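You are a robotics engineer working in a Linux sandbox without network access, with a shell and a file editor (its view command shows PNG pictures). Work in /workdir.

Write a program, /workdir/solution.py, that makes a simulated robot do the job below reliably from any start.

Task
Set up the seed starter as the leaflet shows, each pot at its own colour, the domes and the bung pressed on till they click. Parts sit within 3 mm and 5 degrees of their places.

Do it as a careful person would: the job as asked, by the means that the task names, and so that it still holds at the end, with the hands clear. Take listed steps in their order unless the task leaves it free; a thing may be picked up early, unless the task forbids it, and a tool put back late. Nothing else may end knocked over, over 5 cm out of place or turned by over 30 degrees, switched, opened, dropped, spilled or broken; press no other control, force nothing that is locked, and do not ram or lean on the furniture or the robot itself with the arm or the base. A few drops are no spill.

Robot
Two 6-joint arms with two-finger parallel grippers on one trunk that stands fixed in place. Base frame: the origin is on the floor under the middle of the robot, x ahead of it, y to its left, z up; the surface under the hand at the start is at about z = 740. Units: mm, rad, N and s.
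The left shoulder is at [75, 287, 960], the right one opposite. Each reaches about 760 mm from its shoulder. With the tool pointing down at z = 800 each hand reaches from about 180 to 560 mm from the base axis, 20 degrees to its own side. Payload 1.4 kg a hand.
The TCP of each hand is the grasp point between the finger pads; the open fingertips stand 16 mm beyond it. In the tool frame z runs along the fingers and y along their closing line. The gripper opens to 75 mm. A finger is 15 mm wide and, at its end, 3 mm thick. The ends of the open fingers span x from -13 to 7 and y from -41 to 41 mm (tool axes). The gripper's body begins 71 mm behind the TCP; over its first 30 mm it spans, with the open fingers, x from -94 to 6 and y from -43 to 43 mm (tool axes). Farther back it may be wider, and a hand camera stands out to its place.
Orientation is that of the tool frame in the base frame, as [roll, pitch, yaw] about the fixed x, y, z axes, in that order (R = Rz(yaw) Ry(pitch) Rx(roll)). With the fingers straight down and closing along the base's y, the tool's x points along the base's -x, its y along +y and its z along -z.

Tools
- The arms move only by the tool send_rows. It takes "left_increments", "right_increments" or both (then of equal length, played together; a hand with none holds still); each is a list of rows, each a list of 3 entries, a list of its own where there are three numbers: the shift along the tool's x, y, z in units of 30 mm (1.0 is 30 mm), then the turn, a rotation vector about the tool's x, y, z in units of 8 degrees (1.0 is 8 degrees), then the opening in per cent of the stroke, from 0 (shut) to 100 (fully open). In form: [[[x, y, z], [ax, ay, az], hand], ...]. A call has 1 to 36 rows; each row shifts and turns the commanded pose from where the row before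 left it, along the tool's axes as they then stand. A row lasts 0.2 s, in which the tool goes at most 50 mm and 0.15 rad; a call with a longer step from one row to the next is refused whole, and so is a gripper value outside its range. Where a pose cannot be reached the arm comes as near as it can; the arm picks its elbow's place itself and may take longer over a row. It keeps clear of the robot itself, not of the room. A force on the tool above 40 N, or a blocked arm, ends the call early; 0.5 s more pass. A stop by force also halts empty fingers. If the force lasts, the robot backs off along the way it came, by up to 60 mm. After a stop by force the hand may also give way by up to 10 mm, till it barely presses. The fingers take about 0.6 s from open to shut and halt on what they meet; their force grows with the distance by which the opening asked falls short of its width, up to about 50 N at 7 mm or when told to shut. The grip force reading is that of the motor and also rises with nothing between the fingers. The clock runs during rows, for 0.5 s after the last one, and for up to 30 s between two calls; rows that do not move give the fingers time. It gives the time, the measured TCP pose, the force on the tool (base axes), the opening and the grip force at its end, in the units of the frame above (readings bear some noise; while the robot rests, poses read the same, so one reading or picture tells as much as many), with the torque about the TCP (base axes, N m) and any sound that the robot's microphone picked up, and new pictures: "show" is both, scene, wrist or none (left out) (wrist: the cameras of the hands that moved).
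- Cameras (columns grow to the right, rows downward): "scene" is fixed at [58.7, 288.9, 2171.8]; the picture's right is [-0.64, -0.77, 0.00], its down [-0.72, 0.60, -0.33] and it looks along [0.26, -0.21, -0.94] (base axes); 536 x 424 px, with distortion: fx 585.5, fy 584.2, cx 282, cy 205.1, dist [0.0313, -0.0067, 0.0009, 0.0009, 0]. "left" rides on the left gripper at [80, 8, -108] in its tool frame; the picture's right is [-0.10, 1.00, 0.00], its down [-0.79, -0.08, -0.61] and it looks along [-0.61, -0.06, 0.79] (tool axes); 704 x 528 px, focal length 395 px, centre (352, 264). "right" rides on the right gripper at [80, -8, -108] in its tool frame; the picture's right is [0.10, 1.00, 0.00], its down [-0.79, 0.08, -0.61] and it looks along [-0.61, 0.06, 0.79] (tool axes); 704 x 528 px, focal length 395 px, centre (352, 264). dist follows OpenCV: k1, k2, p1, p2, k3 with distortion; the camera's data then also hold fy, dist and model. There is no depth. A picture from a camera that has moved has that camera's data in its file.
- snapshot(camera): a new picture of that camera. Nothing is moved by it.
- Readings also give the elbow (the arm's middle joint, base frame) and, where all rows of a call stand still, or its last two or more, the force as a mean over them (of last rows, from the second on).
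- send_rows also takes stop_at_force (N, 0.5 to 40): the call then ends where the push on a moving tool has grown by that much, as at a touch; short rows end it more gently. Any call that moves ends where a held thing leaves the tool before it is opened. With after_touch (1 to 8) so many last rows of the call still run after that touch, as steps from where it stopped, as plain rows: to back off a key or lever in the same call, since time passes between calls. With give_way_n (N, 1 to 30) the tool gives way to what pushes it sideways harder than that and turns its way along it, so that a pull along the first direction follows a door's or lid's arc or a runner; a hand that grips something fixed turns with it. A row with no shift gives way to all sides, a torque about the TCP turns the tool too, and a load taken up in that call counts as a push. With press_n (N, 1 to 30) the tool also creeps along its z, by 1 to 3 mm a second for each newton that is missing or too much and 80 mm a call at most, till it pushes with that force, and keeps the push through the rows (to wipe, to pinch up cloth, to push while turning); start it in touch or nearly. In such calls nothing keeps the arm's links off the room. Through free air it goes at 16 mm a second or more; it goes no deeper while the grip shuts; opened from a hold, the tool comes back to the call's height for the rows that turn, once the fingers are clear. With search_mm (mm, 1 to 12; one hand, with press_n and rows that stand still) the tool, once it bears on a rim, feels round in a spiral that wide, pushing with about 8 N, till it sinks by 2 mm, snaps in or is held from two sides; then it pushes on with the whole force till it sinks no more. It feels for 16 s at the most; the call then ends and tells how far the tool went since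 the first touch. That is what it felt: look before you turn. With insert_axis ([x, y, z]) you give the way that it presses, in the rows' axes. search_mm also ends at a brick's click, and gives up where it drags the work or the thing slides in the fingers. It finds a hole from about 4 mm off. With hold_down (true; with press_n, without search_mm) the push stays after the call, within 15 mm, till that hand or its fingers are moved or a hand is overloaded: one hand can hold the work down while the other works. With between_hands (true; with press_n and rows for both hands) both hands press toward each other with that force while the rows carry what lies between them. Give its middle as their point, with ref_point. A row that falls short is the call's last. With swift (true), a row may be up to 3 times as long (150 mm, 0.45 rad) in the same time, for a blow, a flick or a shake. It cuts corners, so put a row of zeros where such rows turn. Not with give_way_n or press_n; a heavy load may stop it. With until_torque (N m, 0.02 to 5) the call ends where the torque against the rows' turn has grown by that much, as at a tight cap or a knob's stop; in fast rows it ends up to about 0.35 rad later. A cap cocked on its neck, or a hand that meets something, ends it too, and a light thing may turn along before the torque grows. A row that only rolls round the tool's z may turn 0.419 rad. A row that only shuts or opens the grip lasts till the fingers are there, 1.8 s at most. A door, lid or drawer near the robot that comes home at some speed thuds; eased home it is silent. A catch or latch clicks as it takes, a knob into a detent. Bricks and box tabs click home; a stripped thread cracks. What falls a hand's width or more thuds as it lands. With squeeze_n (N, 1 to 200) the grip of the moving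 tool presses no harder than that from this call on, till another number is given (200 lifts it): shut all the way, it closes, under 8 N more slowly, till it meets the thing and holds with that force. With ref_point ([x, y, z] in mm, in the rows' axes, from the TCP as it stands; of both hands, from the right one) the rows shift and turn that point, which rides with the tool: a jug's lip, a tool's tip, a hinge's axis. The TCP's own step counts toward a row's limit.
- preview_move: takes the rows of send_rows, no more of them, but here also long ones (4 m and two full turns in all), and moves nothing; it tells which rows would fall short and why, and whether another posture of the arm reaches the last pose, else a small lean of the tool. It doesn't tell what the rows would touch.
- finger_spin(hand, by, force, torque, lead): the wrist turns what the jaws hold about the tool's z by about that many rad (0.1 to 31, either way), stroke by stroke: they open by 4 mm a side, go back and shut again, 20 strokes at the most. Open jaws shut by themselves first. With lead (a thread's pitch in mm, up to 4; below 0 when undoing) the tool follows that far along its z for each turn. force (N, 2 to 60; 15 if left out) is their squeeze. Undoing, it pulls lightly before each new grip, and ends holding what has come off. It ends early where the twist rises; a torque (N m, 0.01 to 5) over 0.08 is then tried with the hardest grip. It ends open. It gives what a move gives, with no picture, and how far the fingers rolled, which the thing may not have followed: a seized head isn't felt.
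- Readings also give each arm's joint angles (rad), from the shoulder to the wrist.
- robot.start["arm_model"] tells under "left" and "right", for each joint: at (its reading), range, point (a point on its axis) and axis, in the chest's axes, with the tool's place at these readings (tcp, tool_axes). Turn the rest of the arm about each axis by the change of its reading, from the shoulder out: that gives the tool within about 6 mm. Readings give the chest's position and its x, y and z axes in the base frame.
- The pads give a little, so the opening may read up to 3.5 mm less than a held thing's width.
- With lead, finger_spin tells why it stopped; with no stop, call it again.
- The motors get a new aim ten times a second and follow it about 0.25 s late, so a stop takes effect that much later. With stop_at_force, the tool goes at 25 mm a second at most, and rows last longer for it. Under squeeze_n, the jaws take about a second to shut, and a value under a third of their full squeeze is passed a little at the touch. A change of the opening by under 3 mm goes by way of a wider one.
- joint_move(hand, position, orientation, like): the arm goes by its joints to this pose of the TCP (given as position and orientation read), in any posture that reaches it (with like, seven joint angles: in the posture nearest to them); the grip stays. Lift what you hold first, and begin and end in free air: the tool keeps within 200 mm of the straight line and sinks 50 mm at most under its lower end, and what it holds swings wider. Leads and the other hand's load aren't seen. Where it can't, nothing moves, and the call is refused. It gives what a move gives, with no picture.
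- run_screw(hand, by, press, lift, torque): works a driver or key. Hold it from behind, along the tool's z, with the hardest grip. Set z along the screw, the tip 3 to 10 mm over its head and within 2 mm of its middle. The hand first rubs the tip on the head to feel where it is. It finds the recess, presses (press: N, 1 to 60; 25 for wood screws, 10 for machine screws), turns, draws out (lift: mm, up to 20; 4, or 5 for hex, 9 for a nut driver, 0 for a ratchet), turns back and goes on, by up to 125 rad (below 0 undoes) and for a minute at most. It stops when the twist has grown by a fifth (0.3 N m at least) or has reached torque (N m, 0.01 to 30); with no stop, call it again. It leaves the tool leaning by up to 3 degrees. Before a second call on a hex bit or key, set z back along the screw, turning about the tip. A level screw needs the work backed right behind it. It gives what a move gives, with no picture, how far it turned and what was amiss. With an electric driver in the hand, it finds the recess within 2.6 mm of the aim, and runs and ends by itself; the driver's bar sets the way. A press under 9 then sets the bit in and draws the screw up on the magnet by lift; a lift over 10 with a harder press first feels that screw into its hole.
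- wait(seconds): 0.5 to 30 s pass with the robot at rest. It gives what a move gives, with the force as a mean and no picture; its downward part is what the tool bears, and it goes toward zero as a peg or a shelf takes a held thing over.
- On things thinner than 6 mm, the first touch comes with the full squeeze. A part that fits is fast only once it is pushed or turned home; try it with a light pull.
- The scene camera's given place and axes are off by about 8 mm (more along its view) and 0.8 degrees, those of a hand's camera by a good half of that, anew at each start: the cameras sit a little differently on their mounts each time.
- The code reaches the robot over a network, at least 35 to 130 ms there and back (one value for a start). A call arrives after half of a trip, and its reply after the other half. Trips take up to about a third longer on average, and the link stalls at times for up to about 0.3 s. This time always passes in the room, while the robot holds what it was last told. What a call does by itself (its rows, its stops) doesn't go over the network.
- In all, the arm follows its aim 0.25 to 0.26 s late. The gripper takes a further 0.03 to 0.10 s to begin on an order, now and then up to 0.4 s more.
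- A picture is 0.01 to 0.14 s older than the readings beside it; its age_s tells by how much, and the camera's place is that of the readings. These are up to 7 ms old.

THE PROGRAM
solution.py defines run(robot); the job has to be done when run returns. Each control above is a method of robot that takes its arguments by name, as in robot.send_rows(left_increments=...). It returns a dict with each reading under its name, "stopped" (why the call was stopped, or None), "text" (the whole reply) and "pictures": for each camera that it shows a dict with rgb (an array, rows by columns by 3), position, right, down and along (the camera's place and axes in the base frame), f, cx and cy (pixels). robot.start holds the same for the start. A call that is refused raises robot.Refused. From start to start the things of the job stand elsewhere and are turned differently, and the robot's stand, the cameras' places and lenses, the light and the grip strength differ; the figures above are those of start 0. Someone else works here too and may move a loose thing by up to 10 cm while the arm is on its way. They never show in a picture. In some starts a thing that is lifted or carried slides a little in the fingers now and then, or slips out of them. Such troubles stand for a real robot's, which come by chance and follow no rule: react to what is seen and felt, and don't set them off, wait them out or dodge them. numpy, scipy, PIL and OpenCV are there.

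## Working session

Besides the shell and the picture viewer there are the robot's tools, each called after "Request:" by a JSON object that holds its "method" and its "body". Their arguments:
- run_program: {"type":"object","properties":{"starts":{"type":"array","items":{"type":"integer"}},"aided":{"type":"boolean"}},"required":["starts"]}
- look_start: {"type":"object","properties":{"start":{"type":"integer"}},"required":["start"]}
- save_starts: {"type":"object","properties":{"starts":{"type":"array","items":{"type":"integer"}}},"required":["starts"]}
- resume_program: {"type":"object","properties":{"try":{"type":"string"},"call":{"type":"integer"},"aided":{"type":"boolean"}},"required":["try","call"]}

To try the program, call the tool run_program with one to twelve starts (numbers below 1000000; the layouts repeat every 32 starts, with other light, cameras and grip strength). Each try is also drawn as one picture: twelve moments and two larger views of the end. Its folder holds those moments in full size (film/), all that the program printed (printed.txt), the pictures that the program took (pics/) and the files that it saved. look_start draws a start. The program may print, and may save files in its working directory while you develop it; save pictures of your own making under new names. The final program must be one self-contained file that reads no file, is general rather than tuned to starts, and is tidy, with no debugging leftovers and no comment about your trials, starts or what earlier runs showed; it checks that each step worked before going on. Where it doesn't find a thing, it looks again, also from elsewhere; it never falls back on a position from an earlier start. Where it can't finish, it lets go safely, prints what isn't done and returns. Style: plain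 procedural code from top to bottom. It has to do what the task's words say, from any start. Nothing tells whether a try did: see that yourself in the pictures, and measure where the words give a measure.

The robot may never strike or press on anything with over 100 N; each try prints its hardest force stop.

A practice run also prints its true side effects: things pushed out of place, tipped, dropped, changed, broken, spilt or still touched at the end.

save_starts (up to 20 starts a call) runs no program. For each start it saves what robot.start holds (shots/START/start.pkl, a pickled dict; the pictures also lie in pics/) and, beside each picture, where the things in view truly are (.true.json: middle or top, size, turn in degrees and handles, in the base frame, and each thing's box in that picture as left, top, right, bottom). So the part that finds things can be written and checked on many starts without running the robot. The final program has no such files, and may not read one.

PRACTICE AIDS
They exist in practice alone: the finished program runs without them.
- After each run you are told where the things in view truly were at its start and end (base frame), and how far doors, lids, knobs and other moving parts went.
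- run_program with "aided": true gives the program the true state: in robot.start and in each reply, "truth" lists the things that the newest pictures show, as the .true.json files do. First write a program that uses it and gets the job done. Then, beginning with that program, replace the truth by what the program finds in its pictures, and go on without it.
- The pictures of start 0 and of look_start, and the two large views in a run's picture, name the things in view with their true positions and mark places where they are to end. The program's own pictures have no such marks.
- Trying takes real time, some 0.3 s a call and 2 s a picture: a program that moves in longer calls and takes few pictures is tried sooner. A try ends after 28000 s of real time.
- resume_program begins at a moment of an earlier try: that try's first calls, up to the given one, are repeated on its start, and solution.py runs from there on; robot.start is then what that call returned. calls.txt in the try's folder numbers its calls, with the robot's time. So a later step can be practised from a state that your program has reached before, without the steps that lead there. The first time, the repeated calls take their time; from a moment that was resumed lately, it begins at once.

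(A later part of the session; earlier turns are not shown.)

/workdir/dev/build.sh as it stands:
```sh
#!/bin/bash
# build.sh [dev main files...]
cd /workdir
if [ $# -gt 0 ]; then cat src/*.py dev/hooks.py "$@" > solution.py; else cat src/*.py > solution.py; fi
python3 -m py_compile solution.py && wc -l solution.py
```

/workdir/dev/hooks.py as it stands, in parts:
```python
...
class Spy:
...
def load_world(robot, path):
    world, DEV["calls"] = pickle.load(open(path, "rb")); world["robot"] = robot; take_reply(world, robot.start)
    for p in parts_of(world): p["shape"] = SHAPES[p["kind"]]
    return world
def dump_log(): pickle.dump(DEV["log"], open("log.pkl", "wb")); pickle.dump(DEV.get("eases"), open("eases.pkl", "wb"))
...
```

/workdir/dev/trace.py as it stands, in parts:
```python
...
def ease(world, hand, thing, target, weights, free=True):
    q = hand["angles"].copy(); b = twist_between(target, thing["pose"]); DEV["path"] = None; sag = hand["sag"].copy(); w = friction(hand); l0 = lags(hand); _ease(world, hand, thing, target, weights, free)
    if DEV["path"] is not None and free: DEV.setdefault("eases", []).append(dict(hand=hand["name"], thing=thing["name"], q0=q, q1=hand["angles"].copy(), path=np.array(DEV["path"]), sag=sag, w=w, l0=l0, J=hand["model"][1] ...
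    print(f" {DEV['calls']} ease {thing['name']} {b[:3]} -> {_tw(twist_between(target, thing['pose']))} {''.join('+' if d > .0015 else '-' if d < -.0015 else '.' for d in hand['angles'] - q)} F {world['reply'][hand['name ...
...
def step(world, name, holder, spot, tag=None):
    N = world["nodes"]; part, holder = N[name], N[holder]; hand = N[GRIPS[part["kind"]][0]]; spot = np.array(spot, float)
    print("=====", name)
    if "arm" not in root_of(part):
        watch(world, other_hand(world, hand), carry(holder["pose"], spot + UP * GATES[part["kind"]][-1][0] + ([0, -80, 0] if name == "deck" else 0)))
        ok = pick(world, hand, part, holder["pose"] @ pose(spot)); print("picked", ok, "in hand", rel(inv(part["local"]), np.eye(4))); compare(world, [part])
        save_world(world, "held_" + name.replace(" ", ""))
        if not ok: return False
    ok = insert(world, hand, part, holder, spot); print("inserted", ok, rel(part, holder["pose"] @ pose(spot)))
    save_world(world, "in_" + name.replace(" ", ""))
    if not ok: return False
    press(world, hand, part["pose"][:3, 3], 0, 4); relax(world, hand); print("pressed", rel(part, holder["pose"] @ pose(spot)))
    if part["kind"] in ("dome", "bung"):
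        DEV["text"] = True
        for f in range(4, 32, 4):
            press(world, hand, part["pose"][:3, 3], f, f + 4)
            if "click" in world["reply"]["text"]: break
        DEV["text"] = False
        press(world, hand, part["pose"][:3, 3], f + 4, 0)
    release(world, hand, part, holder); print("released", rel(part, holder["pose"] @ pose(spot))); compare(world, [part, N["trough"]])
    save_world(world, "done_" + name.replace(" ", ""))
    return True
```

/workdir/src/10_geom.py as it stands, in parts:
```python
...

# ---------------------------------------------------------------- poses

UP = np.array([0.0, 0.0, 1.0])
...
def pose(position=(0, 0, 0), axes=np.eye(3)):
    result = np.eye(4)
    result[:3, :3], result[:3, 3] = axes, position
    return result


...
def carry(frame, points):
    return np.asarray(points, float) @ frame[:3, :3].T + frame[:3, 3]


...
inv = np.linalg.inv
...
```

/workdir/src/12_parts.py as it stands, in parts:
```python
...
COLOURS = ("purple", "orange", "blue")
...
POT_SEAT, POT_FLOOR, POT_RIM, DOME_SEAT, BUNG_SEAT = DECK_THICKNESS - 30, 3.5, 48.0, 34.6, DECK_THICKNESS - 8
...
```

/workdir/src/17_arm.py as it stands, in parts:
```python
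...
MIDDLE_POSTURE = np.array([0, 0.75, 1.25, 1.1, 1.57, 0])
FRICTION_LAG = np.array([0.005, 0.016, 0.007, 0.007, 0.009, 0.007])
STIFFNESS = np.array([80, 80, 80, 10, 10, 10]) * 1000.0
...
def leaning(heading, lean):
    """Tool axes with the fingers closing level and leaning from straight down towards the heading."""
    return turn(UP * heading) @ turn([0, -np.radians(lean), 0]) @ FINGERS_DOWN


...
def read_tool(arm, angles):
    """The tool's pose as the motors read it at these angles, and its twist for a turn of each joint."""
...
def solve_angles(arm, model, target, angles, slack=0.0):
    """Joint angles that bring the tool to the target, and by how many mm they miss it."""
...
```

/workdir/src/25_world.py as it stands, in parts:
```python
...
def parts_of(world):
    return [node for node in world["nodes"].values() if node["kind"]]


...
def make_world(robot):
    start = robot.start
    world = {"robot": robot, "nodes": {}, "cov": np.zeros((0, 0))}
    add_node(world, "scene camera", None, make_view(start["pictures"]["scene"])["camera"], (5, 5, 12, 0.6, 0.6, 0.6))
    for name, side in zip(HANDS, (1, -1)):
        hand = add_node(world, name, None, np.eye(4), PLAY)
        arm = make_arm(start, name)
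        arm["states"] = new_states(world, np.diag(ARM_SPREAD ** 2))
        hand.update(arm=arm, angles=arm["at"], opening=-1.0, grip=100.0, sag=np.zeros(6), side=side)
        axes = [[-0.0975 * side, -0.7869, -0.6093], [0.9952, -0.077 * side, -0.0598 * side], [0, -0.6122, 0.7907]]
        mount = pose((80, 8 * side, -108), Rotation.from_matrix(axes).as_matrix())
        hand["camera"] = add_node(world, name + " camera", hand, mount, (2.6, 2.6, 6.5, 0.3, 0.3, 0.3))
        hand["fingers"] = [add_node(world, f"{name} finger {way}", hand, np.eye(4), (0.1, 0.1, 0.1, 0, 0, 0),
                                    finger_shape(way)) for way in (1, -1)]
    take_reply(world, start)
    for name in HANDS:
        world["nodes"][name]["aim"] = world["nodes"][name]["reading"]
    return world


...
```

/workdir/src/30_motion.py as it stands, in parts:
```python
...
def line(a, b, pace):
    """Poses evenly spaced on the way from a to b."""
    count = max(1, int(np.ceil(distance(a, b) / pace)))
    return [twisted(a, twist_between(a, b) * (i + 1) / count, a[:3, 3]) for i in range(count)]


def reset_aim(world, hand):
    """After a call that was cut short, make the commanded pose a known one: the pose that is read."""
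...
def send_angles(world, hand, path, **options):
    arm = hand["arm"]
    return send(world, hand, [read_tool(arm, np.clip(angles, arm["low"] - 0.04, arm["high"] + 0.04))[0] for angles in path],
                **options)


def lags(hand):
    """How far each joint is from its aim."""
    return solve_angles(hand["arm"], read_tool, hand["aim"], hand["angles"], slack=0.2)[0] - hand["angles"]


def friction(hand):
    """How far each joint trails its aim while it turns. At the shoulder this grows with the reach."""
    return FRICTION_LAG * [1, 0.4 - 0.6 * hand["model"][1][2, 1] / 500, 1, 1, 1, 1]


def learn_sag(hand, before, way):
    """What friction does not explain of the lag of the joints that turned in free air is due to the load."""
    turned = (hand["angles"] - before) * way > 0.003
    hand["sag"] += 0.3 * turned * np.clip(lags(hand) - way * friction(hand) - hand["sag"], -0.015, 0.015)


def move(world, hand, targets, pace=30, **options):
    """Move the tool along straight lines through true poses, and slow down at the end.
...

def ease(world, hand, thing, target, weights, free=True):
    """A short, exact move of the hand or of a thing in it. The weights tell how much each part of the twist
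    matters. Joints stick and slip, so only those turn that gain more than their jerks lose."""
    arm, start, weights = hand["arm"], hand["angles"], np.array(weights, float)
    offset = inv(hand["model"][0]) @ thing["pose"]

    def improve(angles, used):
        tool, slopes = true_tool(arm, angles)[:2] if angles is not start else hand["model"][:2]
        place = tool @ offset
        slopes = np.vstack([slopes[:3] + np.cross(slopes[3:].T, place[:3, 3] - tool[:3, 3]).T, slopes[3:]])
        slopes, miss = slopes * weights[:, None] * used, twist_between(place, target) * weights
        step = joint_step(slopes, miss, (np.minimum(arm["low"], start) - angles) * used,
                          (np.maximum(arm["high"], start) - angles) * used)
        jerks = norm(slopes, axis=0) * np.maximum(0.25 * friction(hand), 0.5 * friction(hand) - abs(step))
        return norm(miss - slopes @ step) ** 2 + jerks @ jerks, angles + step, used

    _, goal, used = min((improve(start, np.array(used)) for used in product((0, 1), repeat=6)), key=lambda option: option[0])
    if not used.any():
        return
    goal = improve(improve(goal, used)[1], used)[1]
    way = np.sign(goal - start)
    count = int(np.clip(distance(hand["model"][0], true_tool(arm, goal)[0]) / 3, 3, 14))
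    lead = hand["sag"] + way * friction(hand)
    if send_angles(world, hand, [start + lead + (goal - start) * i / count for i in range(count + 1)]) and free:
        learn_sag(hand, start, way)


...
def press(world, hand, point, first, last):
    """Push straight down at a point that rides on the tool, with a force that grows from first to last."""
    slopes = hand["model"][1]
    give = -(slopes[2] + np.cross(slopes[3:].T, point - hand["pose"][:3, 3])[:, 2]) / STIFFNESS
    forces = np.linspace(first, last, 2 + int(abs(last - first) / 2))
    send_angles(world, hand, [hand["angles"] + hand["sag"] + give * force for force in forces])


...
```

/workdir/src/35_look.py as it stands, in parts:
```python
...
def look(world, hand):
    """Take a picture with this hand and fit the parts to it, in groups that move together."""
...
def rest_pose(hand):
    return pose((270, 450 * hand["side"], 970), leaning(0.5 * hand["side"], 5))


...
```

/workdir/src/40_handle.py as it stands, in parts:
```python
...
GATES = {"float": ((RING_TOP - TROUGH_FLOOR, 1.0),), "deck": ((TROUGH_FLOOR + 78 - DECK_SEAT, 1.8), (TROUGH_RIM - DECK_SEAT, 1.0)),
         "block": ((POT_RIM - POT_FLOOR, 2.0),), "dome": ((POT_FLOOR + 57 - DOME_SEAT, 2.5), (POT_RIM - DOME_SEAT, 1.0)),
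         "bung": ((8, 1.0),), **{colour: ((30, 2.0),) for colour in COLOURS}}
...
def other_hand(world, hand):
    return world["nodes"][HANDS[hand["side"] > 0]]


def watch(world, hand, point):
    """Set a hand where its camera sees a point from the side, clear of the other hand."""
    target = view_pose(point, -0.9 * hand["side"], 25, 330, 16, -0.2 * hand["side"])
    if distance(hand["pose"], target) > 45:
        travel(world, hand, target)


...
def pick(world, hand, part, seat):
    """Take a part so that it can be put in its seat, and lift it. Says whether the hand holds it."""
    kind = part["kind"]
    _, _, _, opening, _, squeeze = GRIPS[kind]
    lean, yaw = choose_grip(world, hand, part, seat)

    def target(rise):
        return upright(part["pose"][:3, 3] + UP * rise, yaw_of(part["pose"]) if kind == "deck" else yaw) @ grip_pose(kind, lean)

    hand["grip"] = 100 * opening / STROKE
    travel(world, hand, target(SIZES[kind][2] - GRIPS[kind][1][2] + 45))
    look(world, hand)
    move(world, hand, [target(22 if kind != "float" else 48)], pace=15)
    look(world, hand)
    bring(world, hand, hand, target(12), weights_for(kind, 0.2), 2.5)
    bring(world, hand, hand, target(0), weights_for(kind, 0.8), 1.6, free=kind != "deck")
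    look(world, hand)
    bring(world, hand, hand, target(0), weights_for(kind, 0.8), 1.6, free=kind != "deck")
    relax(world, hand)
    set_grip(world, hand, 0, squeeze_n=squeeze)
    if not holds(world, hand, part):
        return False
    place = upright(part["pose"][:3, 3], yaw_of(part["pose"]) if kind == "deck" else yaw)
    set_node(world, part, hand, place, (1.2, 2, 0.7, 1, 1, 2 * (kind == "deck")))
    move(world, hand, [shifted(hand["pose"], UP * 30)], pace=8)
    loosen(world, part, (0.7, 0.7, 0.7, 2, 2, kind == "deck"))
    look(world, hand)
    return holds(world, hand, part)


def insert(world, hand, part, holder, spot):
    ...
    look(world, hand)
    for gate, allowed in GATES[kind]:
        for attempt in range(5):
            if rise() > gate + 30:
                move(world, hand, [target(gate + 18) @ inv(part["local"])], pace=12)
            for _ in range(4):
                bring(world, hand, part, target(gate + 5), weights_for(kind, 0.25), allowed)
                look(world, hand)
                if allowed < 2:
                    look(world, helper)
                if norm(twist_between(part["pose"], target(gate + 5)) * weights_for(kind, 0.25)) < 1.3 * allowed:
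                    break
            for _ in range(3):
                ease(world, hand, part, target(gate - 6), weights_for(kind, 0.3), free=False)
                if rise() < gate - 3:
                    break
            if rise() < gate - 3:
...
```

```bash
cd /workdir; cat > dev/a7.py <<'E'
import pickle, sys, numpy as np
np.set_printoptions(precision=1, suppress=True, linewidth=200)
R=[]
for s in (5,8): R+=[dict(r,s=s) for r in pickle.load(open(f'runs/017_start{s}/rec.pkl','rb'))]
A=lambda k: np.array([r[k] for r in R])
way,d,w,l1,l0,n,rad,name,s=[A(k) for k in ('way','d','w','l1','l0','n','rad','name','s')]; dq=A('q1')-A('q0')
f=lambda x: f"{x.mean()*1e3:5.1f}±{x.std()*1e3:3.1f}({len(x)})" if len(x) else '-'
for j in range(6):
    m=way[:,j]!=0; L=l1[:,j]*way[:,j]; mv=dq[:,j]*way[:,j]>.002
    print(j,'w',f(w[:,j]),'still',f(dq[~m,j]),'stuck',f(L[m&~mv]),'moved',f(L[m&mv]))
    m&=mv
    print('   n',[f(L[m&(n==k)]) for k in (1,3,6)],'d',[f(L[m&(d[:,j]==k)]) for k in np.unique(d[:,j])])
    print('   rad',[f(L[m&(rad==k)]) for k in (400,510,640)],'way',[f(L[m&(way[:,j]==k)]) for k in (-1,1)],'arm',[f(L[m&(name==a)&(s==b)]) for a in ('left','right') for b in (5,8)])
print('error of joint j by way of others')
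for j in (1,2,3):
    m=np.ones(len(R),bool); y=(dq[:,j]-way[:,j]*d[:,j])
    for rr in (400,510,640):
        m=(rad==rr); X=np.c_[way[m][:,1:4],np.ones(m.sum())]; c=np.linalg.lstsq(X,y[m],rcond=None)[0]; print(j,rr,c*1e3,'res %.1f'%((X@c-y[m]).std()*1e3))
E
python3 dev/a7.py
```

```text
0 w   5.0±0.0(360) still   0.2±1.5(170) stuck   5.8±0.3(3) moved   4.1±1.7(187)
   n ['  4.5±1.8(38)', '  3.7±1.5(83)', '  4.5±1.8(66)'] d ['  3.4±1.5(53)', '  4.3±1.5(44)', '  4.6±1.8(52)', '  4.3±1.8(38)']
   rad ['  3.5±1.9(65)', '  4.4±1.6(56)', '  4.5±1.4(66)'] way ['  4.2±1.8(89)', '  4.0±1.6(98)'] arm ['  4.7±1.4(45)', '  3.8±1.6(44)', '  4.7±1.7(49)', '  3.3±1.6(49)']
1 w  15.8±1.9(360) still  -0.0±1.7(156) stuck  19.2±3.2(39) moved  16.3±5.5(165)
   n [' 16.1±5.0(44)', ' 17.1±5.6(59)', ' 15.7±5.7(62)'] d [' 12.3±4.0(32)', ' 15.2±3.6(38)', ' 16.2±5.0(41)', ' 19.6±5.8(54)']
   rad [' 14.0±3.4(59)', ' 16.4±5.2(56)', ' 18.9±6.6(50)'] way [' 17.2±5.0(84)', ' 15.4±5.8(81)'] arm [' 16.0±5.5(44)', ' 15.1±6.3(47)', ' 18.0±5.5(35)', ' 16.7±3.9(39)']
2 w  10.5±0.0(360) still   4.3±7.4(140) stuck  19.6±6.5(44) moved   8.1±9.0(176)
   n ['  9.7±9.4(49)', '  8.9±7.9(56)', '  6.5±9.4(71)'] d ['  4.8±7.3(31)', '  6.7±7.7(34)', '  8.7±7.6(57)', ' 10.3±11.1(54)']
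   rad ['  9.6±5.4(67)', '  6.8±9.2(60)', '  7.7±12.0(49)'] way [' 10.8±9.1(99)', '  4.6±7.6(77)'] arm ['  6.1±7.1(50)', '  7.6±8.8(52)', ' 10.3±9.4(37)', '  9.5±10.4(37)']
3 w  10.5±0.0(360) still  -1.9±4.6(174) stuck  17.1±3.3(12) moved   9.5±6.5(174)
   n ['  8.2±5.0(45)', '  9.5±6.4(66)', ' 10.5±7.4(63)'] d ['  5.5±4.5(36)', '  7.9±5.6(51)', ' 11.8±7.2(35)', ' 12.3±6.2(52)']
   rad [' 10.0±4.7(55)', '  8.6±6.0(64)', ' 10.0±8.4(55)'] way ['  7.7±6.1(78)', ' 11.0±6.5(96)'] arm ['  9.2±5.7(47)', '  9.5±5.0(46)', '  8.8±7.4(42)', ' 10.6±7.8(39)']
4 w   9.0±0.0(360) still   0.2±1.5(168) stuck  12.9±0.0(1) moved   8.4±3.1(191)
   n ['  7.3±2.9(44)', '  8.5±2.9(81)', '  9.1±3.2(66)'] d ['  6.6±2.2(43)', '  8.4±2.6(58)', '  8.5±3.0(50)', ' 10.1±3.6(40)']
   rad ['  8.8±3.0(70)', '  8.2±2.6(60)', '  8.1±3.6(61)'] way ['  8.5±2.9(100)', '  8.3±3.3(91)'] arm ['  9.9±2.8(46)', '  8.6±2.4(47)', '  7.1±2.9(49)', '  8.1±3.4(49)']
5 w   7.0±0.0(360) still  -0.1±1.0(154) stuck  13.3±0.0(1) moved   7.1±2.7(205)
   n ['  6.2±2.5(66)', '  7.9±2.7(65)', '  7.2±2.7(74)'] d ['  5.3±1.8(50)', '  7.0±2.6(51)', '  8.2±2.7(60)', '  7.8±2.8(44)']
   rad ['  7.0±2.9(86)', '  7.5±2.7(61)', '  6.8±2.5(58)'] way ['  7.1±2.7(105)', '  7.1±2.8(100)'] arm ['  7.9±2.6(44)', '  6.4±2.7(43)', '  6.5±2.5(59)', '  7.7±2.7(59)']
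error of joint j by way of others
1 400 [-0.6  0.2 -0.9  0.8] res 2.3
1 510 [-0.9  0.2 -1.3  0.8] res 3.6
1 640 [-1.3  0.1 -1.6  0.4] res 4.6
2 400 [0.1 1.4 1.7 2.1] res 3.7
2 510 [1.2 3.5 3.6 4.2] res 7.1
2 640 [3.2 1.2 3.9 5.6] res 10.3
3 400 [ 0.7  0.4  0.6 -0.1] res 3.5
3 510 [-1.5  0.7  1.6 -1.6] res 5.2
3 640 [-1.8  0.8  1.3 -3.5] res 6.6
```

```bash
cd /workdir; cat >> dev/a7.py <<'E'
print()
for b in (5,8):
  for a in ('left','right'):
    for rr in (400,510,640):
        g=(rad==rr)&(name==a)&(s==b); out=[]
        for j in (0,1,2,3):
            m=g&(abs(dq[:,j])>.003); X=np.c_[np.sign(dq[m,j]),np.ones(m.sum())]; c=np.linalg.lstsq(X,l1[m,j],rcond=None)[0]
            out.append(f"w {c[0]*1e3:5.1f} b {c[1]*1e3:5.1f} r {(X@c-l1[m,j]).std()*1e3:3.1f}")
        print(b,a[0],rr,' | '.join(out))
for i in range(150,172): print(way[i,1:4].astype(int), n[i], (way*(w+d))[i,1:4]*1e3, dq[i,1:4]*1e3, l1[i,1:4]*1e3)
E
python3 dev/a7.py | tail -35
```

```text
5 l 400 w   4.2 b  -0.2 r 1.6 | w  14.2 b  -2.2 r 2.3 | w   9.3 b  -0.3 r 3.9 | w  11.0 b  -3.0 r 4.7
5 l 510 w   4.8 b  -0.4 r 1.3 | w  15.0 b  -4.0 r 6.1 | w   2.4 b  -1.8 r 7.7 | w   6.4 b  -2.5 r 6.6
5 l 640 w   3.6 b   0.7 r 3.0 | w  13.5 b  -5.3 r 10.6 | w   0.9 b   6.1 r 5.2 | w   2.0 b  -3.2 r 5.8
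5 r 400 w   3.0 b   1.8 r 2.4 | w  15.3 b  -1.6 r 3.0 | w   6.8 b  -2.0 r 2.6 | w   4.5 b  -3.8 r 4.3
5 r 510 w   4.8 b  -0.3 r 2.7 | w  17.3 b   2.4 r 3.9 | w   2.5 b -12.3 r 6.0 | w   2.8 b   7.4 r 4.5
5 r 640 w   3.9 b  -2.1 r 2.2 | w  19.7 b   6.6 r 2.9 | w   2.7 b -20.5 r 6.4 | w   4.2 b  11.1 r 4.8
8 l 400 w   2.4 b  -0.1 r 2.3 | w  12.8 b  -0.5 r 3.6 | w   7.1 b  -7.3 r 5.8 | w   8.1 b   1.7 r 6.6
8 l 510 w   3.9 b  -0.2 r 1.7 | w  11.8 b  -8.0 r 6.8 | w   0.2 b   1.4 r 9.9 | w   6.5 b  -0.4 r 8.0
8 l 640 w   4.3 b   0.4 r 1.2 | w  12.3 b  -3.2 r 11.0 | w   2.1 b   0.7 r 9.7 | w   1.3 b  -2.2 r 7.2
8 r 400 w   2.3 b   1.0 r 2.1 | w  14.1 b  -0.5 r 2.7 | w   5.8 b  -7.0 r 3.8 | w   3.9 b   6.2 r 3.0
8 r 510 w   3.4 b   0.2 r 1.0 | w  16.1 b  -0.9 r 3.1 | w  -0.3 b  -9.6 r 6.0 | w   4.6 b   6.3 r 6.2
8 r 640 w   3.2 b  -1.5 r 1.7 | w  18.5 b   2.6 r 2.8 | w   4.2 b -21.0 r 6.2 | w   4.0 b  14.0 r 5.6
[-1  1  0] 6 [-28.7  14.5   0. ] [-16.9  28.9  -7.1] [-11.9 -14.4   7.1]
[-1 -1 -1] 3 [-39.2 -25.5 -40.5] [-28.1   4.2 -37.7] [-11.1 -29.7  -2.8]
[ 0 -1  0] 6 [  0.  -40.5   0. ] [  0.5 -20.5  -1.9] [ -0.5 -20.    1.9]
[0 0 1] 3 [ 0.  -0.  25.5] [ 0.1 16.2  3.3] [ -0.1 -16.2  22.2]
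[ 0 -1  1] 1 [  0.  -25.5  14.5] [-0.1 -0.1  0. ] [  0.1 -25.4  14.5]
[ 1 -1  0] 6 [ 21.1 -40.5   0. ] [  1.1  -6.7 -10.5] [ 20.  -33.8  10.5]
[ 1 -1  0] 1 [ 39.4 -40.5   0. ] [ 8.3 -1.1 -7.1] [ 31.1 -39.4   7.1]
[0 0 1] 3 [ 0.  -0.  40.5] [-1.2 22.5 19.4] [  1.2 -22.5  21.1]
[ 1 -1  0] 3 [ 39.2 -25.5   0. ] [10.2  6.8 -7.3] [ 29.1 -32.3   7.3]
[0 0 1] 3 [ 0.  -0.  14.5] [-1.6 21.4  2.4] [  1.6 -21.4  12.1]
[1 0 1] 6 [39.1 -0.  25.5] [10.4 17.4  9.6] [ 28.7 -17.4  15.9]
[1 0 0] 3 [23.6 -0.   0. ] [ 0.2 21.1 -8. ] [ 23.4 -21.1   8. ]
[-1 -1  1] 3 [-28.4 -18.5  40.5] [-13.9   0.1  21.8] [-14.5 -18.6  18.7]
[1 0 1] 1 [23.5 -0.  18.5] [ 2.9 13.6  8.9] [ 20.6 -13.6   9.6]
[ 1 -1  0] 6 [ 20.6 -18.5  -0. ] [-0.3  2.1 -9.3] [ 20.9 -20.6   9.3]
[ 0  0 -1] 6 [  0.   -0.  -25.5] [  0.1  11.  -28.1] [ -0.1 -11.    2.6]
[ 0 -1  1] 3 [  0.  -40.5  18.5] [ -0.8 -25.4  14.9] [  0.8 -15.1   3.6]
[1 0 0] 1 [20.7 -0.   0. ] [ 1.7 14.3 -9.9] [ 19.  -14.3   9.9]
[0 0 1] 3 [ 0.  -0.  14.5] [-1.4 15.6  6.8] [  1.4 -15.6   7.7]
[ 1 -1  1] 6 [ 23.4 -18.5  14.5] [1.3 0.  5. ] [ 22.1 -18.5   9.5]
[ 0 -1  1] 6 [  0.  -14.5  25.5] [-1.4 -0.   5.1] [  1.4 -14.5  20.4]
[ 1 -1  1] 1 [ 23.3 -14.5  18.5] [ 1.7  6.9 -1.5] [ 21.6 -21.4  20. ]
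```

```bash
cd /workdir; cat > dev/e12.py <<'E'
def run(robot):
    robot = Spy(robot); world = make_world(robot); rng = np.random.default_rng(1); N = world["nodes"]
    hand = N["right"]; arm = hand["arm"]
    move(world, N["left"], [rest_pose(N["left"])])
    hd = .3; T = pose(arm["points"][0] * [1, 1, 0] + [510 * np.cos(hd), 510 * np.sin(hd), 900], leaning(hd, 20))
    move(world, hand, [T]); qc = hand["angles"].copy()
    def probe():
        out = []
        for s in (1, -1):
            sg = s * np.array([1, 1, -1, 1, 1, 1])
            send_angles(world, hand, [qc - sg * .07, qc - sg * .07] + [qc - sg * .01 * i for i in range(5, -1, -1)]); out.append(hand["angles"] - qc)
        print("probe centre", (out[0] + out[1]) * 500, "half", (out[0] - out[1]) * 500, "cart", hand["model"][1] @ (out[0] + out[1]) / 2 * [1, 1, 1, 1e3, 1e3, 1e3])
    probe(); probe()
    for rep in range(4):
        for k in range(3):
            send_angles(world, hand, [qc + rng.uniform(-.01, .01, 6) for i in range(30)])
        probe()
    for rep in range(3):
        for k in range(10):
            send_angles(world, hand, [qc + rng.uniform(-.04, .04, 6)])
        probe()
    for k in range(3):
        r = robot.send_rows(right_increments=[[[0, .004, 0], [0, 0, 0], 100]] * 36); print(r["right_position"])
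E
dev/build.sh dev/e12.py
```

```text
1238 solution.py
```

Request:
{"method": "run_program", "body": {"starts": [5]}}

```text
start 5: the program ran to its end; ended at 177 s after 65 calls; force stops 0; side effects: none; picture: runs/018_start5/film.png
truly, at the start (base frame, mm): seed starter trough middle [552.0, 67.0, 768.0], turned -92.0 degrees; water level float middle [450.0, -185.0, 787.0], turned -90.0 degrees; seed starter deck middle [592.0, 369.0, 762.0], turned -90.0 degrees; purple starter pot middle [468.0, 279.0, 772.0], turned -90.0 degrees; compost block middle [535.0, -145.0, 782.0], turned -90.0 degrees; orange starter pot middle [468.0, 459.0, 772.0], turned -90.0 degrees; compost block middle [535.0, -230.0, 782.0], turned -40.0 degrees; blue starter pot middle [468.0, 369.0, 772.0], turned -90.0 degrees; compost block middle [535.0, -315.0, 782.0], turned 10.0 degrees; seedling dome middle [623.0, -145.0, 780.0], turned -90.0 degrees; seedling dome middle [623.0, -230.0, 780.0], turned -90.0 degrees; seedling dome middle [623.0, -315.0, 780.0], turned -90.0 degrees; filler bung middle [450.0, -275.0, 761.0], turned -90.0 degrees; seed dome board middle [535.0, -230.0, 747.0], turned -90.0 degrees
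truly, at the end (base frame, mm): seed starter trough middle [552.0, 67.0, 768.0], turned -92.0 degrees; water level float middle [450.0, -185.0, 787.0], turned -90.0 degrees; seed starter deck middle [592.0, 369.0, 762.0], turned -90.0 degrees; purple starter pot middle [468.0, 279.0, 772.0], turned -90.0 degrees; compost block middle [535.0, -145.0, 782.0], turned -90.0 degrees; orange starter pot middle [468.0, 459.0, 772.0], turned -90.0 degrees; compost block middle [535.0, -230.0, 782.0], turned -40.0 degrees; blue starter pot middle [468.0, 369.0, 772.0], turned -90.0 degrees; compost block middle [535.0, -315.0, 782.0], turned 10.0 degrees; seedling dome middle [623.0, -145.0, 780.0], turned -90.0 degrees; seedling dome middle [623.0, -230.0, 780.0], turned -90.0 degrees; seedling dome middle [623.0, -315.0, 780.0], turned -90.0 degrees; filler bung middle [450.0, -275.0, 761.0], turned -90.0 degrees; seed dome board middle [535.0, -230.0, 747.0], turned -90.0 degrees; orange t-shirt middle [271.0, 611.0, 751.0], its own corners (two of the hem, then the upper outer ends) [[390.0, 635.0, 753.0], [388.0, 570.0, 749.0], [302.0, 541.0, 749.0], [303.0, 684.0, 751.0]], the middle of its top edge [396.0, 614.0, 748.0], 27% lying open; seed starter leaflet middle [791.0, 3.0, 873.0], turned -92.0 degrees
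probe centre [-0.4  5.7 -1.6  1.6  0.7  0.9] half [ -4.2 -22.6  11.3 -12.1  -4.2  -2.7] cart [-0.3 -0.4 -2.4 -2.   5.3 -1.4]
probe centre [-0.1  3.4 -2.5  1.9  0.9  2. ] half [ -3.6 -21.7  15.  -13.8  -3.9  -6.7] cart [-0.1 -0.1 -1.  -1.1  2.6 -2.3]
probe centre [-1.3  2.2 -0.1 -0.3 -2.5  1.1] half [ -4.6 -18.6   5.6  -7.7  -6.5  -2.9] cart [ 0.  -0.2 -1.   2.   2.5 -1.6]
probe centre [-1.6  2.2  7.  -3.  -4.9 -1.4] half [ -5.8 -17.4   3.6  -6.9  -8.7  -5.4] cart [-1.1 -0.4 -3.   2.1  7.3  1.3]
probe centre [-2.4  5.2 -1.6  1.3 -3.5 -0.2] half [ -7.1 -21.4  12.1 -11.3 -12.4  -5.1] cart [-0.1 -0.7 -2.1  1.6  5.6 -1. ]
probe centre [-1.4  4.3  1.5 -0.8 -0.  -3.1] half [ -5.9 -19.9   8.7  -9.3  -9.   -7.1] cart [-0.2 -0.9 -2.5 -2.5  4.6  1.5]
probe centre [-2.6  6.3 -2.7  0.8 -5.1 -0.4] half [ -6.3 -18.1   8.2  -7.7  -9.   -4.8] cart [ 0.2 -0.5 -2.3  3.1  5.6 -0.6]
probe centre [ -3.4  14.7 -13.2   9.8  -5.8   0.7] half [ -5.6 -20.7   7.8 -10.8  -9.8  -6.3] cart [-0.  -0.8 -3.7  2.1 12.5 -2.2]
probe centre [-3.3 11.  -7.2  8.4 -6.8 -0.6] half [ -6.7 -19.5   8.4  -9.8  -9.2  -4.3] cart [-0.9 -0.9 -3.6  2.3 13.5 -0.6]
[545.5, -148.0, 897.9]
[545.1, -146.0, 898.6]
[544.4, -143.7, 899.5]
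```

```bash
cd /workdir; cat > dev/a8.py <<'E'
exec(open('dev/a7.py').read().split('f=lambda')[0])
for b in (5,8):
  for a in ('left','right'):
    for rr in (510,640):
        g=np.where((rad==rr)&(name==a)&(s==b))[0]
        for j,W in ((1,None),(2,.009)):
            print(b,a[0],rr,j,' '.join(f"{(l1[i,j]-np.sign(dq[i,j])*(W or w[i,j]))*1e3:3.0f}" if abs(dq[i,j])>.003 else '  .' for i in g))
E
python3 dev/a8.py
```

```text
5 l 510 1   .  -1   .   .   5   .   .   .   .  -4   .   .   .   .   .   2  -2  -5   .   0 -19  -4  -6   .   .   .  -3 -13   .   .
5 l 510 2   0   . -12  12   . -14   3   . -16   .   5  -1   9   .   . -18 -10   1  -3   9  -4  11   .   .   . -15   2  16  -3 -16
5 l 640 1   .   .   .  22   .   . -15 -14  -7   .   .   .  -9   .   .   .   0 -24   .  -6  -1   .   .   .   .   .  -9   .   .   .
5 l 640 2  -5  -2  20   6  -8  16  15  11  -5  13  -1   .   9  14   .  14 -13  -4   4  -2  19   .  15   .  19  -2   .   .  12   2
5 r 510 1   .   1   .  -2  -1   .   .   .   .   8   .   .  -6   .  -1   .   7   .   2   .   2   4   2   .   .   .   .   9   6   .
5 r 510 2  -5 -14   .   3 -11   2  -6   . -21   . -17  -1 -16 -23  -6   .  -9 -10 -20 -21 -17 -10 -16   .   . -26 -15 -28 -28   .
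5 r 640 1   6   7   .   .   .   .  13   .  11   .  11   .   3   .   .   .   .   .   .   .   .   .   .   5   .   .   5   .   3   5
5 r 640 2 -23 -39 -11 -25   . -25   . -31 -41 -30 -26 -30   . -23   . -20  -6 -23 -25   .   . -30   .   . -18 -16 -21   . -23 -11
8 l 510 1   .   2   . -21 -16 -21   3   .   1  -4   .   .   .   .   .  -2  -3 -14   .   . -19  -6  -8  -2   .   .  -6 -11   .   .
8 l 510 2   7   .  -1  27  22  22  -8   . -14 -13   6  -5 -10   . -13 -12  -4   .   .  -7  -7   3  14 -14 -16 -15   7   . -10 -16
8 l 640 1   .  23   . -21   2 -24 -12 -12  -7   .   .   . -12   .   .  -6  -6   .   .  -1  -8   .   .   .   .   1  -2   0   0  25
8 l 640 2   3 -12  -1   7   6   6   .   4   8   .  -4   .  18   .  15   .  17   9   2  -9   6 -14 -12  -2 -24  -9 -19   3  -5 -25
8 r 510 1   .   .   .  -6  -1   .   .   .   .   5   .   .  -2   .  -2   .  -2   .   3   .  -2   1  -3  -4   .   .  -4  -0   5   .
8 r 510 2 -17   .   3  -8  -2 -12   2   . -23   .   .   3 -13   .   1  -6   2 -11 -19 -15 -20  -3  13   .   4 -15 -10 -24 -28 -30
8 r 640 1   0   1   .   .   .  -3   6   .   3   .   5   2   6   2   .   .   .   .   .   .   .   .   .   7   .   .   5   .   3  -2
8 r 640 2 -16 -18 -14 -24  -5 -16 -28 -26   . -20 -30 -29 -35 -19   . -23 -18 -17 -31 -34   . -30   . -32   . -28 -23   . -28   .
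```

```bash
cd /workdir; python3 - <<'E'
def sub(path, old, new, n=1):
    s=open(path).read(); assert s.count(old)==n, (path, old, s.count(old)); open(path,'w').write(s.replace(old,new))
sub('src/17_arm.py','np.array([0.005, 0.016, 0.007, 0.007, 0.009, 0.007])','np.array([0.0042, 0.016, 0.009, 0.0095, 0.0085, 0.007])\nJERK = np.array([0.0016, 0.0045, 0.006, 0.004, 0.0028, 0.0026])')
sub('src/25_world.py',' sag=np.zeros(6),','')
sub('src/10_geom.py','''# ---------------------------------------------------------------- poses
''','''
class Trouble(Exception):
    """A step did not go as it should."""


def check(condition, complaint):
    if not condition:
        raise Trouble(complaint)


# ---------------------------------------------------------------- poses
''')
s=open('src/30_motion.py').read()
a=s.index('def learn_sag'); b=s.index('def ease(')
s=s[:a]+'''def learn_aim(hand, turned, way):
    """What friction does not explain of the joints' lag in free air is put down to the load and to drift
    of the commanded pose, and is allowed for from then on."""
    way = np.where(abs(turned) > 0.004, np.sign(turned), way)
    unexplained = abs(way) * np.clip(lags(hand) - way * friction(hand), -0.02, 0.02)
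    hand["aim"] = read_tool(hand["arm"], hand["angles"] + lags(hand) - 0.35 * unexplained)[0]


def move(world, hand, targets, pace=30):
    """Move the tool along straight lines through true poses, and slow down at the end.
    Each joint is led by as much as its friction makes it trail."""
    path, places = [hand["angles"]], [hand["pose"]]
    for target in targets:
        places += line(places[-1], target, pace)
    places[-2:] = [*line(places[max(-3, -len(places))], places[-2], 16), *line(places[-2], places[-1], 8)]
    for place in places[1:]:
        path.append(solve_angles(hand["arm"], true_tool, place @ inv(hand["local"]), path[-1])[0])
    way, aims = np.zeros(6), []
    for last, angles in zip(path, path[1:]):
        moving = (abs(angles - last) > 1e-4) & (abs(np.array(path) - last).max(0) > FRICTION_LAG / 4)
        way = np.where(moving, np.sign(angles - last), way)
        aims += [point + way * friction(hand) for point in ([angles] if aims else [last, angles])]
    check(send_angles(world, hand, aims), f"the {hand['name']} arm was stopped on its way")
    turned = path[-1] - path[max(-4, -len(path))]
    learn_aim(hand, np.zeros(6), way * (turned * way > 2 * FRICTION_LAG))


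'''+s[b:]
s=s.replace('np.maximum(0.25 * friction(hand), 0.5 * friction(hand) - abs(step))','np.maximum(JERK, 2 * JERK - abs(step))')
s=s.replace('''    lead = hand["sag"] + way * friction(hand)
    if send_angles(world, hand, [start + lead + (goal - start) * i / count for i in range(count + 1)]) and free:
        learn_sag(hand, start, way)''','''    aims = [start + way * friction(hand) + (goal - start) * i / count for i in range(count + 1)]
    if send_angles(world, hand, aims) and free:
        learn_aim(hand, hand["angles"] - start, way)''')
s=s.replace('hand["angles"] + hand["sag"]','hand["angles"]')
open('src/30_motion.py','w').write(s)
sub('dev/trace.py','sag = hand["sag"].copy(); ','sag = np.zeros(6); ')
sub('dev/trace.py','''        watch(world, other_hand(world, hand), carry(holder["pose"], spot + UP * GATES[part["kind"]][-1][0] + ([0, -80, 0] if name == "deck" else 0)))
''','')
sub('src/40_handle.py','''    look(world, hand)
    move(world, hand, [target(22''','''    if hand["name"] == "right" or kind == "deck":
        watch(world, other_hand(world, hand), carry(seat, [0, -80 * (kind == "deck"), GATES[kind][-1][0]]))
    look(world, hand)
    move(world, hand, [target(22''')
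sub('src/40_handle.py','''                if allowed < 2:''','''                if hand["name"] == "right" or kind == "deck":''')
E
cat > dev/e10.py <<'E'
def run(robot):
    robot = Spy(robot); world = load_world(robot, "/workdir/runs/016_start5/w_done_blue.pkl"); N = world["nodes"]
    ok = True; reset_aim(world, N["right"])
    blocks = sorted([p for p in parts_of(world) if p["kind"] == "block"], key=lambda p: -p["pose"][1, 3])
    for b, colour in zip(blocks, COLOURS): ok = ok and step(world, b["name"], colour, (0, 0, POT_FLOOR))
    blocks = sorted([p for p in parts_of(world) if p["kind"] == "dome"], key=lambda p: -p["pose"][1, 3])
    for b, colour in zip(blocks[:1], COLOURS): ok = ok and step(world, b["name"], colour, (0, 0, DOME_SEAT))
    dump_log()
E
dev/build.sh dev/trace.py dev/e10.py
```

```text
1284 solution.py
```

Request:
{"method": "resume_program", "body": {"try": "016_start5", "call": 179, "aided": true}}

```text
start 5: the program ran to its end; ended at 610 s after 159 calls; force stops 0; side effects: none; picture: runs/019_start5/film.png
truly, at the start (base frame, mm): seed starter trough middle [552.0, 67.0, 768.0], turned -92.0 degrees; water level float middle [450.0, -185.0, 787.0], turned -90.0 degrees; seed starter deck middle [592.0, 369.0, 762.0], turned -90.0 degrees; purple starter pot middle [468.0, 279.0, 772.0], turned -90.0 degrees; compost block middle [535.0, -145.0, 782.0], turned -90.0 degrees; orange starter pot middle [468.0, 459.0, 772.0], turned -90.0 degrees; compost block middle [535.0, -230.0, 782.0], turned -40.0 degrees; blue starter pot middle [468.0, 369.0, 772.0], turned -90.0 degrees; compost block middle [535.0, -315.0, 782.0], turned 10.0 degrees; seedling dome middle [623.0, -145.0, 780.0], turned -90.0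 degrees; seedling dome middle [623.0, -230.0, 780.0], turned -90.0 degrees; seedling dome middle [623.0, -315.0, 780.0], turned -90.0 degrees; filler bung middle [450.0, -275.0, 761.0], turned -90.0 degrees; seed dome board middle [535.0, -230.0, 747.0], turned -90.0 degrees
truly, at the end (base frame, mm): seed starter trough middle [552.0, 67.0, 768.0], turned -92.0 degrees; water level float middle [568.0, -39.0, 787.0], turned -72.0 degrees; seed starter deck middle [553.0, 68.0, 802.0], turned -92.0 degrees; purple starter pot middle [549.0, 164.0, 788.0], turned -127.0 degrees; compost block middle [550.0, 165.0, 802.0], turned -62.0 degrees; orange starter pot middle [545.0, 96.0, 788.0], turned -145.0 degrees; compost block middle [545.0, 97.0, 802.0], turned -10.0 degrees; blue starter pot middle [543.0, 31.0, 788.0], turned -144.0 degrees; compost block middle [543.0, 30.0, 802.0], turned 40.0 degrees; seedling dome middle [549.0, 164.0, 830.0], turned -60.0 degrees; seedling dome middle [623.0, -230.0, 780.0], turned -90.0 degrees; seedling dome middle [623.0, -315.0, 780.0], turned -90.0 degrees; filler bung middle [450.0, -275.0, 761.0], turned -90.0 degrees; seed pot board middle [540.0, 369.0, 744.0], turned -90.0 degrees; seed starter leaflet middle [791.0, 3.0, 873.0], turned -92.0 degrees; seed dome board middle [535.0, -230.0, 747.0], turned -90.0 degrees
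 pose is now the measured one ['stops so far: 2', 'stopped in row 6 (right hand): the arm was blocked; the commanded pose is now the measured one']
   call 323 joint_move None ['stops so far: 2']
 323 press 16 z 864.6 F [-0.6, -2.1, 2.7] open 14.0 gf 52.4 elb 0.69
   call 324 send_rows stopped in row 7 (right hand): the arm was blocked; the commanded pose is now the measured one ['stops so far: 3', 'stopped in row 7 (right hand): the arm was blocked; the commanded pose is now the measured one']
   call 325 joint_move None ['stops so far: 3']
 325 press 20 z 864.7 F [-5.2, -4.3, -0.6] open 14.0 gf 51.5 elb 0.73
   call 326 send_rows stopped in row 8 (right hand): the arm was blocked; the commanded pose is now the measured one ['stops so far: 4', 'stopped in row 8 (right hand): the arm was blocked; the commanded pose is now the measured one']
   call 327 joint_move None ['stops so far: 4']
 327 press 24 z 864.8 F [-3.2, -1.4, 0.2] open 14.0 gf 51.9 elb 0.77
   call 328 send_rows stopped in row 9 (right hand): the arm was blocked; the commanded pose is now the measured one ['stops so far: 5', 'stopped in row 9 (right hand): the arm was blocked; the commanded pose is now the measured one']
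   call 329 joint_move None ['stops so far: 5']
 329 press 28 z 864.9 F [4.1, 3.9, 1.1] open 14.0 gf 51.9 elb 0.80
   call 330 send_rows stopped in row 9 (right hand): the arm was blocked; the commanded pose is now the measured one ['stops so far: 6', 'stopped in row 9 (right hand): the arm was blocked; the commanded pose is now the measured one']
   call 331 joint_move None ['stops so far: 6']
 331 press 32 z 864.1 F [1.8, 3.3, 2.1] open 14.0 gf 52.4 elb 0.87
   call 332 send_rows stopped in row 10 (right hand): the arm was blocked; the commanded pose is now the measured one ['stops so far: 7', 'stopped in row 10 (right hand): the arm was blocked; the commanded pose is now the measured one']
 333 press 0 z 863.8 F [0.6, 1.0, 2.0] open 14.0 gf 52.4 elb 0.93
 335 set_grip 40 F [1.6, 0.0, -0.8] open 40.2 gf 0.1 elb 0.93
 336 ease right [  0.   0. -20.] -> [-0.5 -2.1 -3.8] [ 0.3 -0.4 -0.1] --++.. F [3.9, 4.2, -2.4]
 337 move right [541. 156. 915.] err [ 0.6 -0.2  0.3] [ 0.1 -0.1  0. ] elb 0.83
  fit v338_right 1.6s trough:0.49/4/1.9 deck:0.79/23/1.9 block 1:0.63/30/1.9 dome 1:0.95/81/2.7
released [ 0.4  4.5 -1.5] rot [ 0.9 -0.  85.3]
  vs truth: dome 1 [-0.2  1.4 -1.1] tilt 0.6/0; trough [-0.8  0.6 -0. ] tilt 0.1/0 yaw -0.2
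== checkpoint done_dome1 call 338 time 609.8 real 432
```

```bash
cd /workdir; sed -n '1,/checkpoint done_block1/p' runs/019_start5/printed.txt | cut -c1-150 | grep -v "^== "; grep -E "grip |inserted|pressed|released|truth" runs/019_start5/printed.txt | tail -22 | cut -c1-140;  sed -n '/in_dome1/,$p' runs/019_start5/printed.txt | cut -c1-190 | head -9
```

```text
===== block 1
 grip block 1 (49, np.float64(0.3177303071489277)) 0.4s
 181 move right [ 527. -146.  876.] err [-1.   1.  -0.4] [-0.1  0.3  0.1] elb 1.98
 182 move left [450. 246. 974.] err [-2.4  0.6 -2.3] [0.3 0.5 0.3] elb 1.51
  fit v183_right 1.1s trough:0.91/99/2.5 deck:0.68/98/2.5 orange:0.68/33/2.8 blue:0.71/89/3.1 float:1.00/35/2.1
 184 move right [ 527. -146.  832.] err [-0.5 -1.  -1.6] [-0.   0.  -0.1] elb 2.04
  fit v185_right 1.1s trough:0.93/116/2.9 deck:0.73/89/2.9 orange:0.65/18/3.0 blue:0.79/63/2.8 float:0.97/35/2.7
 186 ease right [-0.8  1.1 20.6] -> [ 0.   0.3 -0.2] [-0.4  0.6 -0.1] .+.-+. F [-1.4, 0.3, 1.7]
  fit v187_right 1.0s trough:0.91/96/0.4 deck:0.78/68/0.4 orange:0.38/10/0.4 blue:0.78/38/0.4 float:1.00/17/0.4
 189 set_grip 0 F [0.3, 0.4, -0.1] open 39.8 gf 5.0 elb 2.04
 190 move right [ 527. -146.  840.] err [-2.  -1.3 -3.6] [-0.3  0.9 -0.1] elb 2.01
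  fit v191_right 1.1s trough:0.96/120/1.4 deck:0.74/90/1.3 orange:0.76/26/1.4 blue:0.82/84/1.4 float:0.87/35/1.3 block 1:0.95/79/0.9
picked True in hand [-7.   0.  61.9] rot [ -0.  132.3  -0.2]
  vs truth: block 1 [-0.8  0.8 -0.2] tilt 0.4/1
 192 move right [541. 159. 912.] err [ 0.5 -0.7  0.2] [-0.1 -0.   0.2] elb 0.49
  fit v193_right 0.6s trough:0.64/33/3.5 deck:0.95/39/3.2 purple:0.97/93/3.7 block 1:0.96/79/1.6
 194 move right [540. 158. 890.] err [-0.3 -1.3 -3.8] [-0.3  0.2 -0.1] elb 0.67
 195 ease block 1 [-0.5 -1.5  9.2] -> [ 0.9 -0.1 -2.3] [-0.2  0.6 -0.6] .+--++ F [-7.0, -6.9, -1.2]
  fit v196_right 0.7s trough:0.97/38/0.8 deck:0.70/40/0.7 purple:0.94/89/0.5 orange:1.00/47/0.6 block 1:0.95/79/0.0
  fit v197_left 0.8s trough:0.98/133/1.2 deck:0.79/35/1.3 purple:0.98/56/1.2 orange:0.88/36/1.2 blue:0.94/18/1.3 block 2:0.45/2/1.9 block 1:0.95/41/1.
 198 ease block 1 [0.7 0.3 9.4] -> [2.4 1.3 5. ] [-0.3  0.4 -0.3] .+--.- F [-1.7, -1.3, -0.1]
 199 ease block 1 [2.4 1.3 5. ] -> [-0.8 -0.6  3.1] [-0.6  1.2 -0.7] ...+++ F [2.1, 1.8, -0.1]
 199 ease block 1 [-0.8 -0.6  3.1] -> [-0.8 -0.6  3.1] [-0.6  1.2 -0.7] ...... F [2.1, 1.8, -0.1]
 200 ease block 1 [-0.7 -0.7 -7.9] -> [-1.1 -0.7 -2.9] [-0.5  1.1 -0.7] .--+.. F [-0.3, -0.3, -2.4]
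  fit v201_right 0.7s trough:0.98/42/1.7 deck:0.68/41/1.7 purple:0.93/85/2.0 orange:1.00/56/1.8 block 1:0.92/79/0.0
  fit v202_left 0.8s trough:0.99/131/0.3 deck:0.87/34/0.3 purple:0.96/55/0.2 orange:0.93/32/0.3 blue:0.88/15/0.3 block 1:0.98/40/0.2
 203 ease block 1 [-1.2 -1.1  6.8] -> [-0.3 -0.7 -0.4] [-0.8  1.1 -0.6] .++-+- F [-3.3, -3.5, -0.4]
 204 ease block 1 [-0.4 -0.6 40.1] -> [3.3 2.9 1.7] [ 0.5 -0.1 -0.7] .++-.. F [4.4, 4.5, 0.2]
inserted True [ 0.6  4.3 -0.3] rot [ 0.7 -0.1 83.7]
 205 press 4 z 824.9 F [-4.7, -4.1, 3.6] open 39.8 gf 4.4 elb 0.81
pressed [ 1.1  3.7 -0.8] rot [ 0.6  0.  83.6]
 208 set_grip 58 F [1.2, -0.4, -0.7] open 57.7 gf 0.1 elb 0.81
 209 ease right [  0.   0. -20.] -> [-1.3  0.6  0. ] [ 0.5 -0.5  0.1] +-.+.. F [8.0, 7.1, -0.4]
 210 move right [542. 160. 883.] err [1.9 0.9 6.2] [ 0.6 -0.6 -0.1] elb 0.71
  fit v211_right 0.6s trough:0.44/25/2.2 deck:0.76/44/2.4 purple:0.98/63/2.1 block 1:0.89/37/1.5
released [0.3 3.2 0.2] rot [ 0.3 -0.2 83.7]
  vs truth: block 1 [-1.2  1.3 -0.4] tilt 0.2/0; trough [-0.6  1.2 -0.1] tilt 0.1/0 yaw -0.1
  vs truth: block 2 [-1.7  0.9  0.4] tilt 0.4/1
inserted True [1.7 2.2 0.1] rot [-0.   1.  74.3]
pressed [ 0.6 -1.1  3.5] rot [-0.6  1.6 74.3]
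 238 set_grip 58 F [1.3, 1.6, 0.2] open 58.1 gf 0.2 elb 0.81
released [-0.4 -1.8  1.1] rot [ 0.1  0.8 74.4]
  vs truth: block 2 [-2.5  0.2  0.7] tilt 0.5/0; trough [-0.7  0.8 -0. ] tilt 0.1/0 yaw -0.2
 grip block 3 (31, np.float64(-0.029869071777858518)) 0.2s
 253 set_grip 0 F [-1.2, -0.7, -0.1] open 39.8 gf 4.9 elb 1.76
  vs truth: block 3 [-3.   0.3 -0.2] tilt 1.0/1
inserted True [-0.2 -0.9  0.9] rot [ 0.3  0.1 70.6]
pressed [-1.  -2.9  1.2] rot [ 0.   0.6 70.6]
 271 set_grip 58 F [-2.1, -2.4, -0.2] open 57.7 gf 0.1 elb 0.91
released [-0.4 -2.3  1.7] rot [ 0.5 -0.  70.6]
  vs truth: block 3 [-1.8  0.2  1.2] tilt 0.2/0; trough [-0.8  0.6 -0. ] tilt 0.1/0 yaw -0.2
 grip dome 1 (49, np.float64(0.2699521172605723)) 0.2s
 285 set_grip 0 F [0.0, 0.5, -0.3] open 14.0 gf 51.9 elb 1.59
  vs truth: dome 1 [-1.4  0.1 -0.3] tilt 0.6/0
inserted True [-0.9  2.7 -0.7] rot [-1.7  1.5 86.5]
pressed [-0.1  2.7 -0.6] rot [-1.4  1.4 86.4]
 335 set_grip 40 F [1.6, 0.0, -0.8] open 40.2 gf 0.1 elb 0.93
released [ 0.4  4.5 -1.5] rot [ 0.9 -0.  85.3]
  vs truth: dome 1 [-0.2  1.4 -1.1] tilt 0.6/0; trough [-0.8  0.6 -0. ] tilt 0.1/0 yaw -0.2
== checkpoint in_dome1 call 316 time 577.0 real 383
 317 press 4 z 863.8 F [-5.2, -5.0, 2.0] open 14.0 gf 51.7 elb 0.62
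pressed [-0.1  2.7 -0.6] rot [-1.4  1.4 86.4]
   call 319 send_rows None []
 319 press 8 z 861.2 F [-3.7, -4.8, 7.5] open 14.0 gf 51.9 elb 0.65
   call 320 send_rows stopped in row 4 (right hand): the arm was blocked; the commanded pose is now the measured one ['stops so far: 1', 'stopped in row 4 (right hand): the arm was blocked; 
   call 321 joint_move None ['stops so far: 1']
 321 press 12 z 864.7 F [-5.5, -5.8, 0.0] open 14.0 gf 52.0 elb 0.67
   call 322 send_rows stopped in row 6 (right hand): the arm was blocked; the commanded pose is now the measured one ['stops so far: 2', 'stopped in row 6 (right hand): the arm was blocked; 
```

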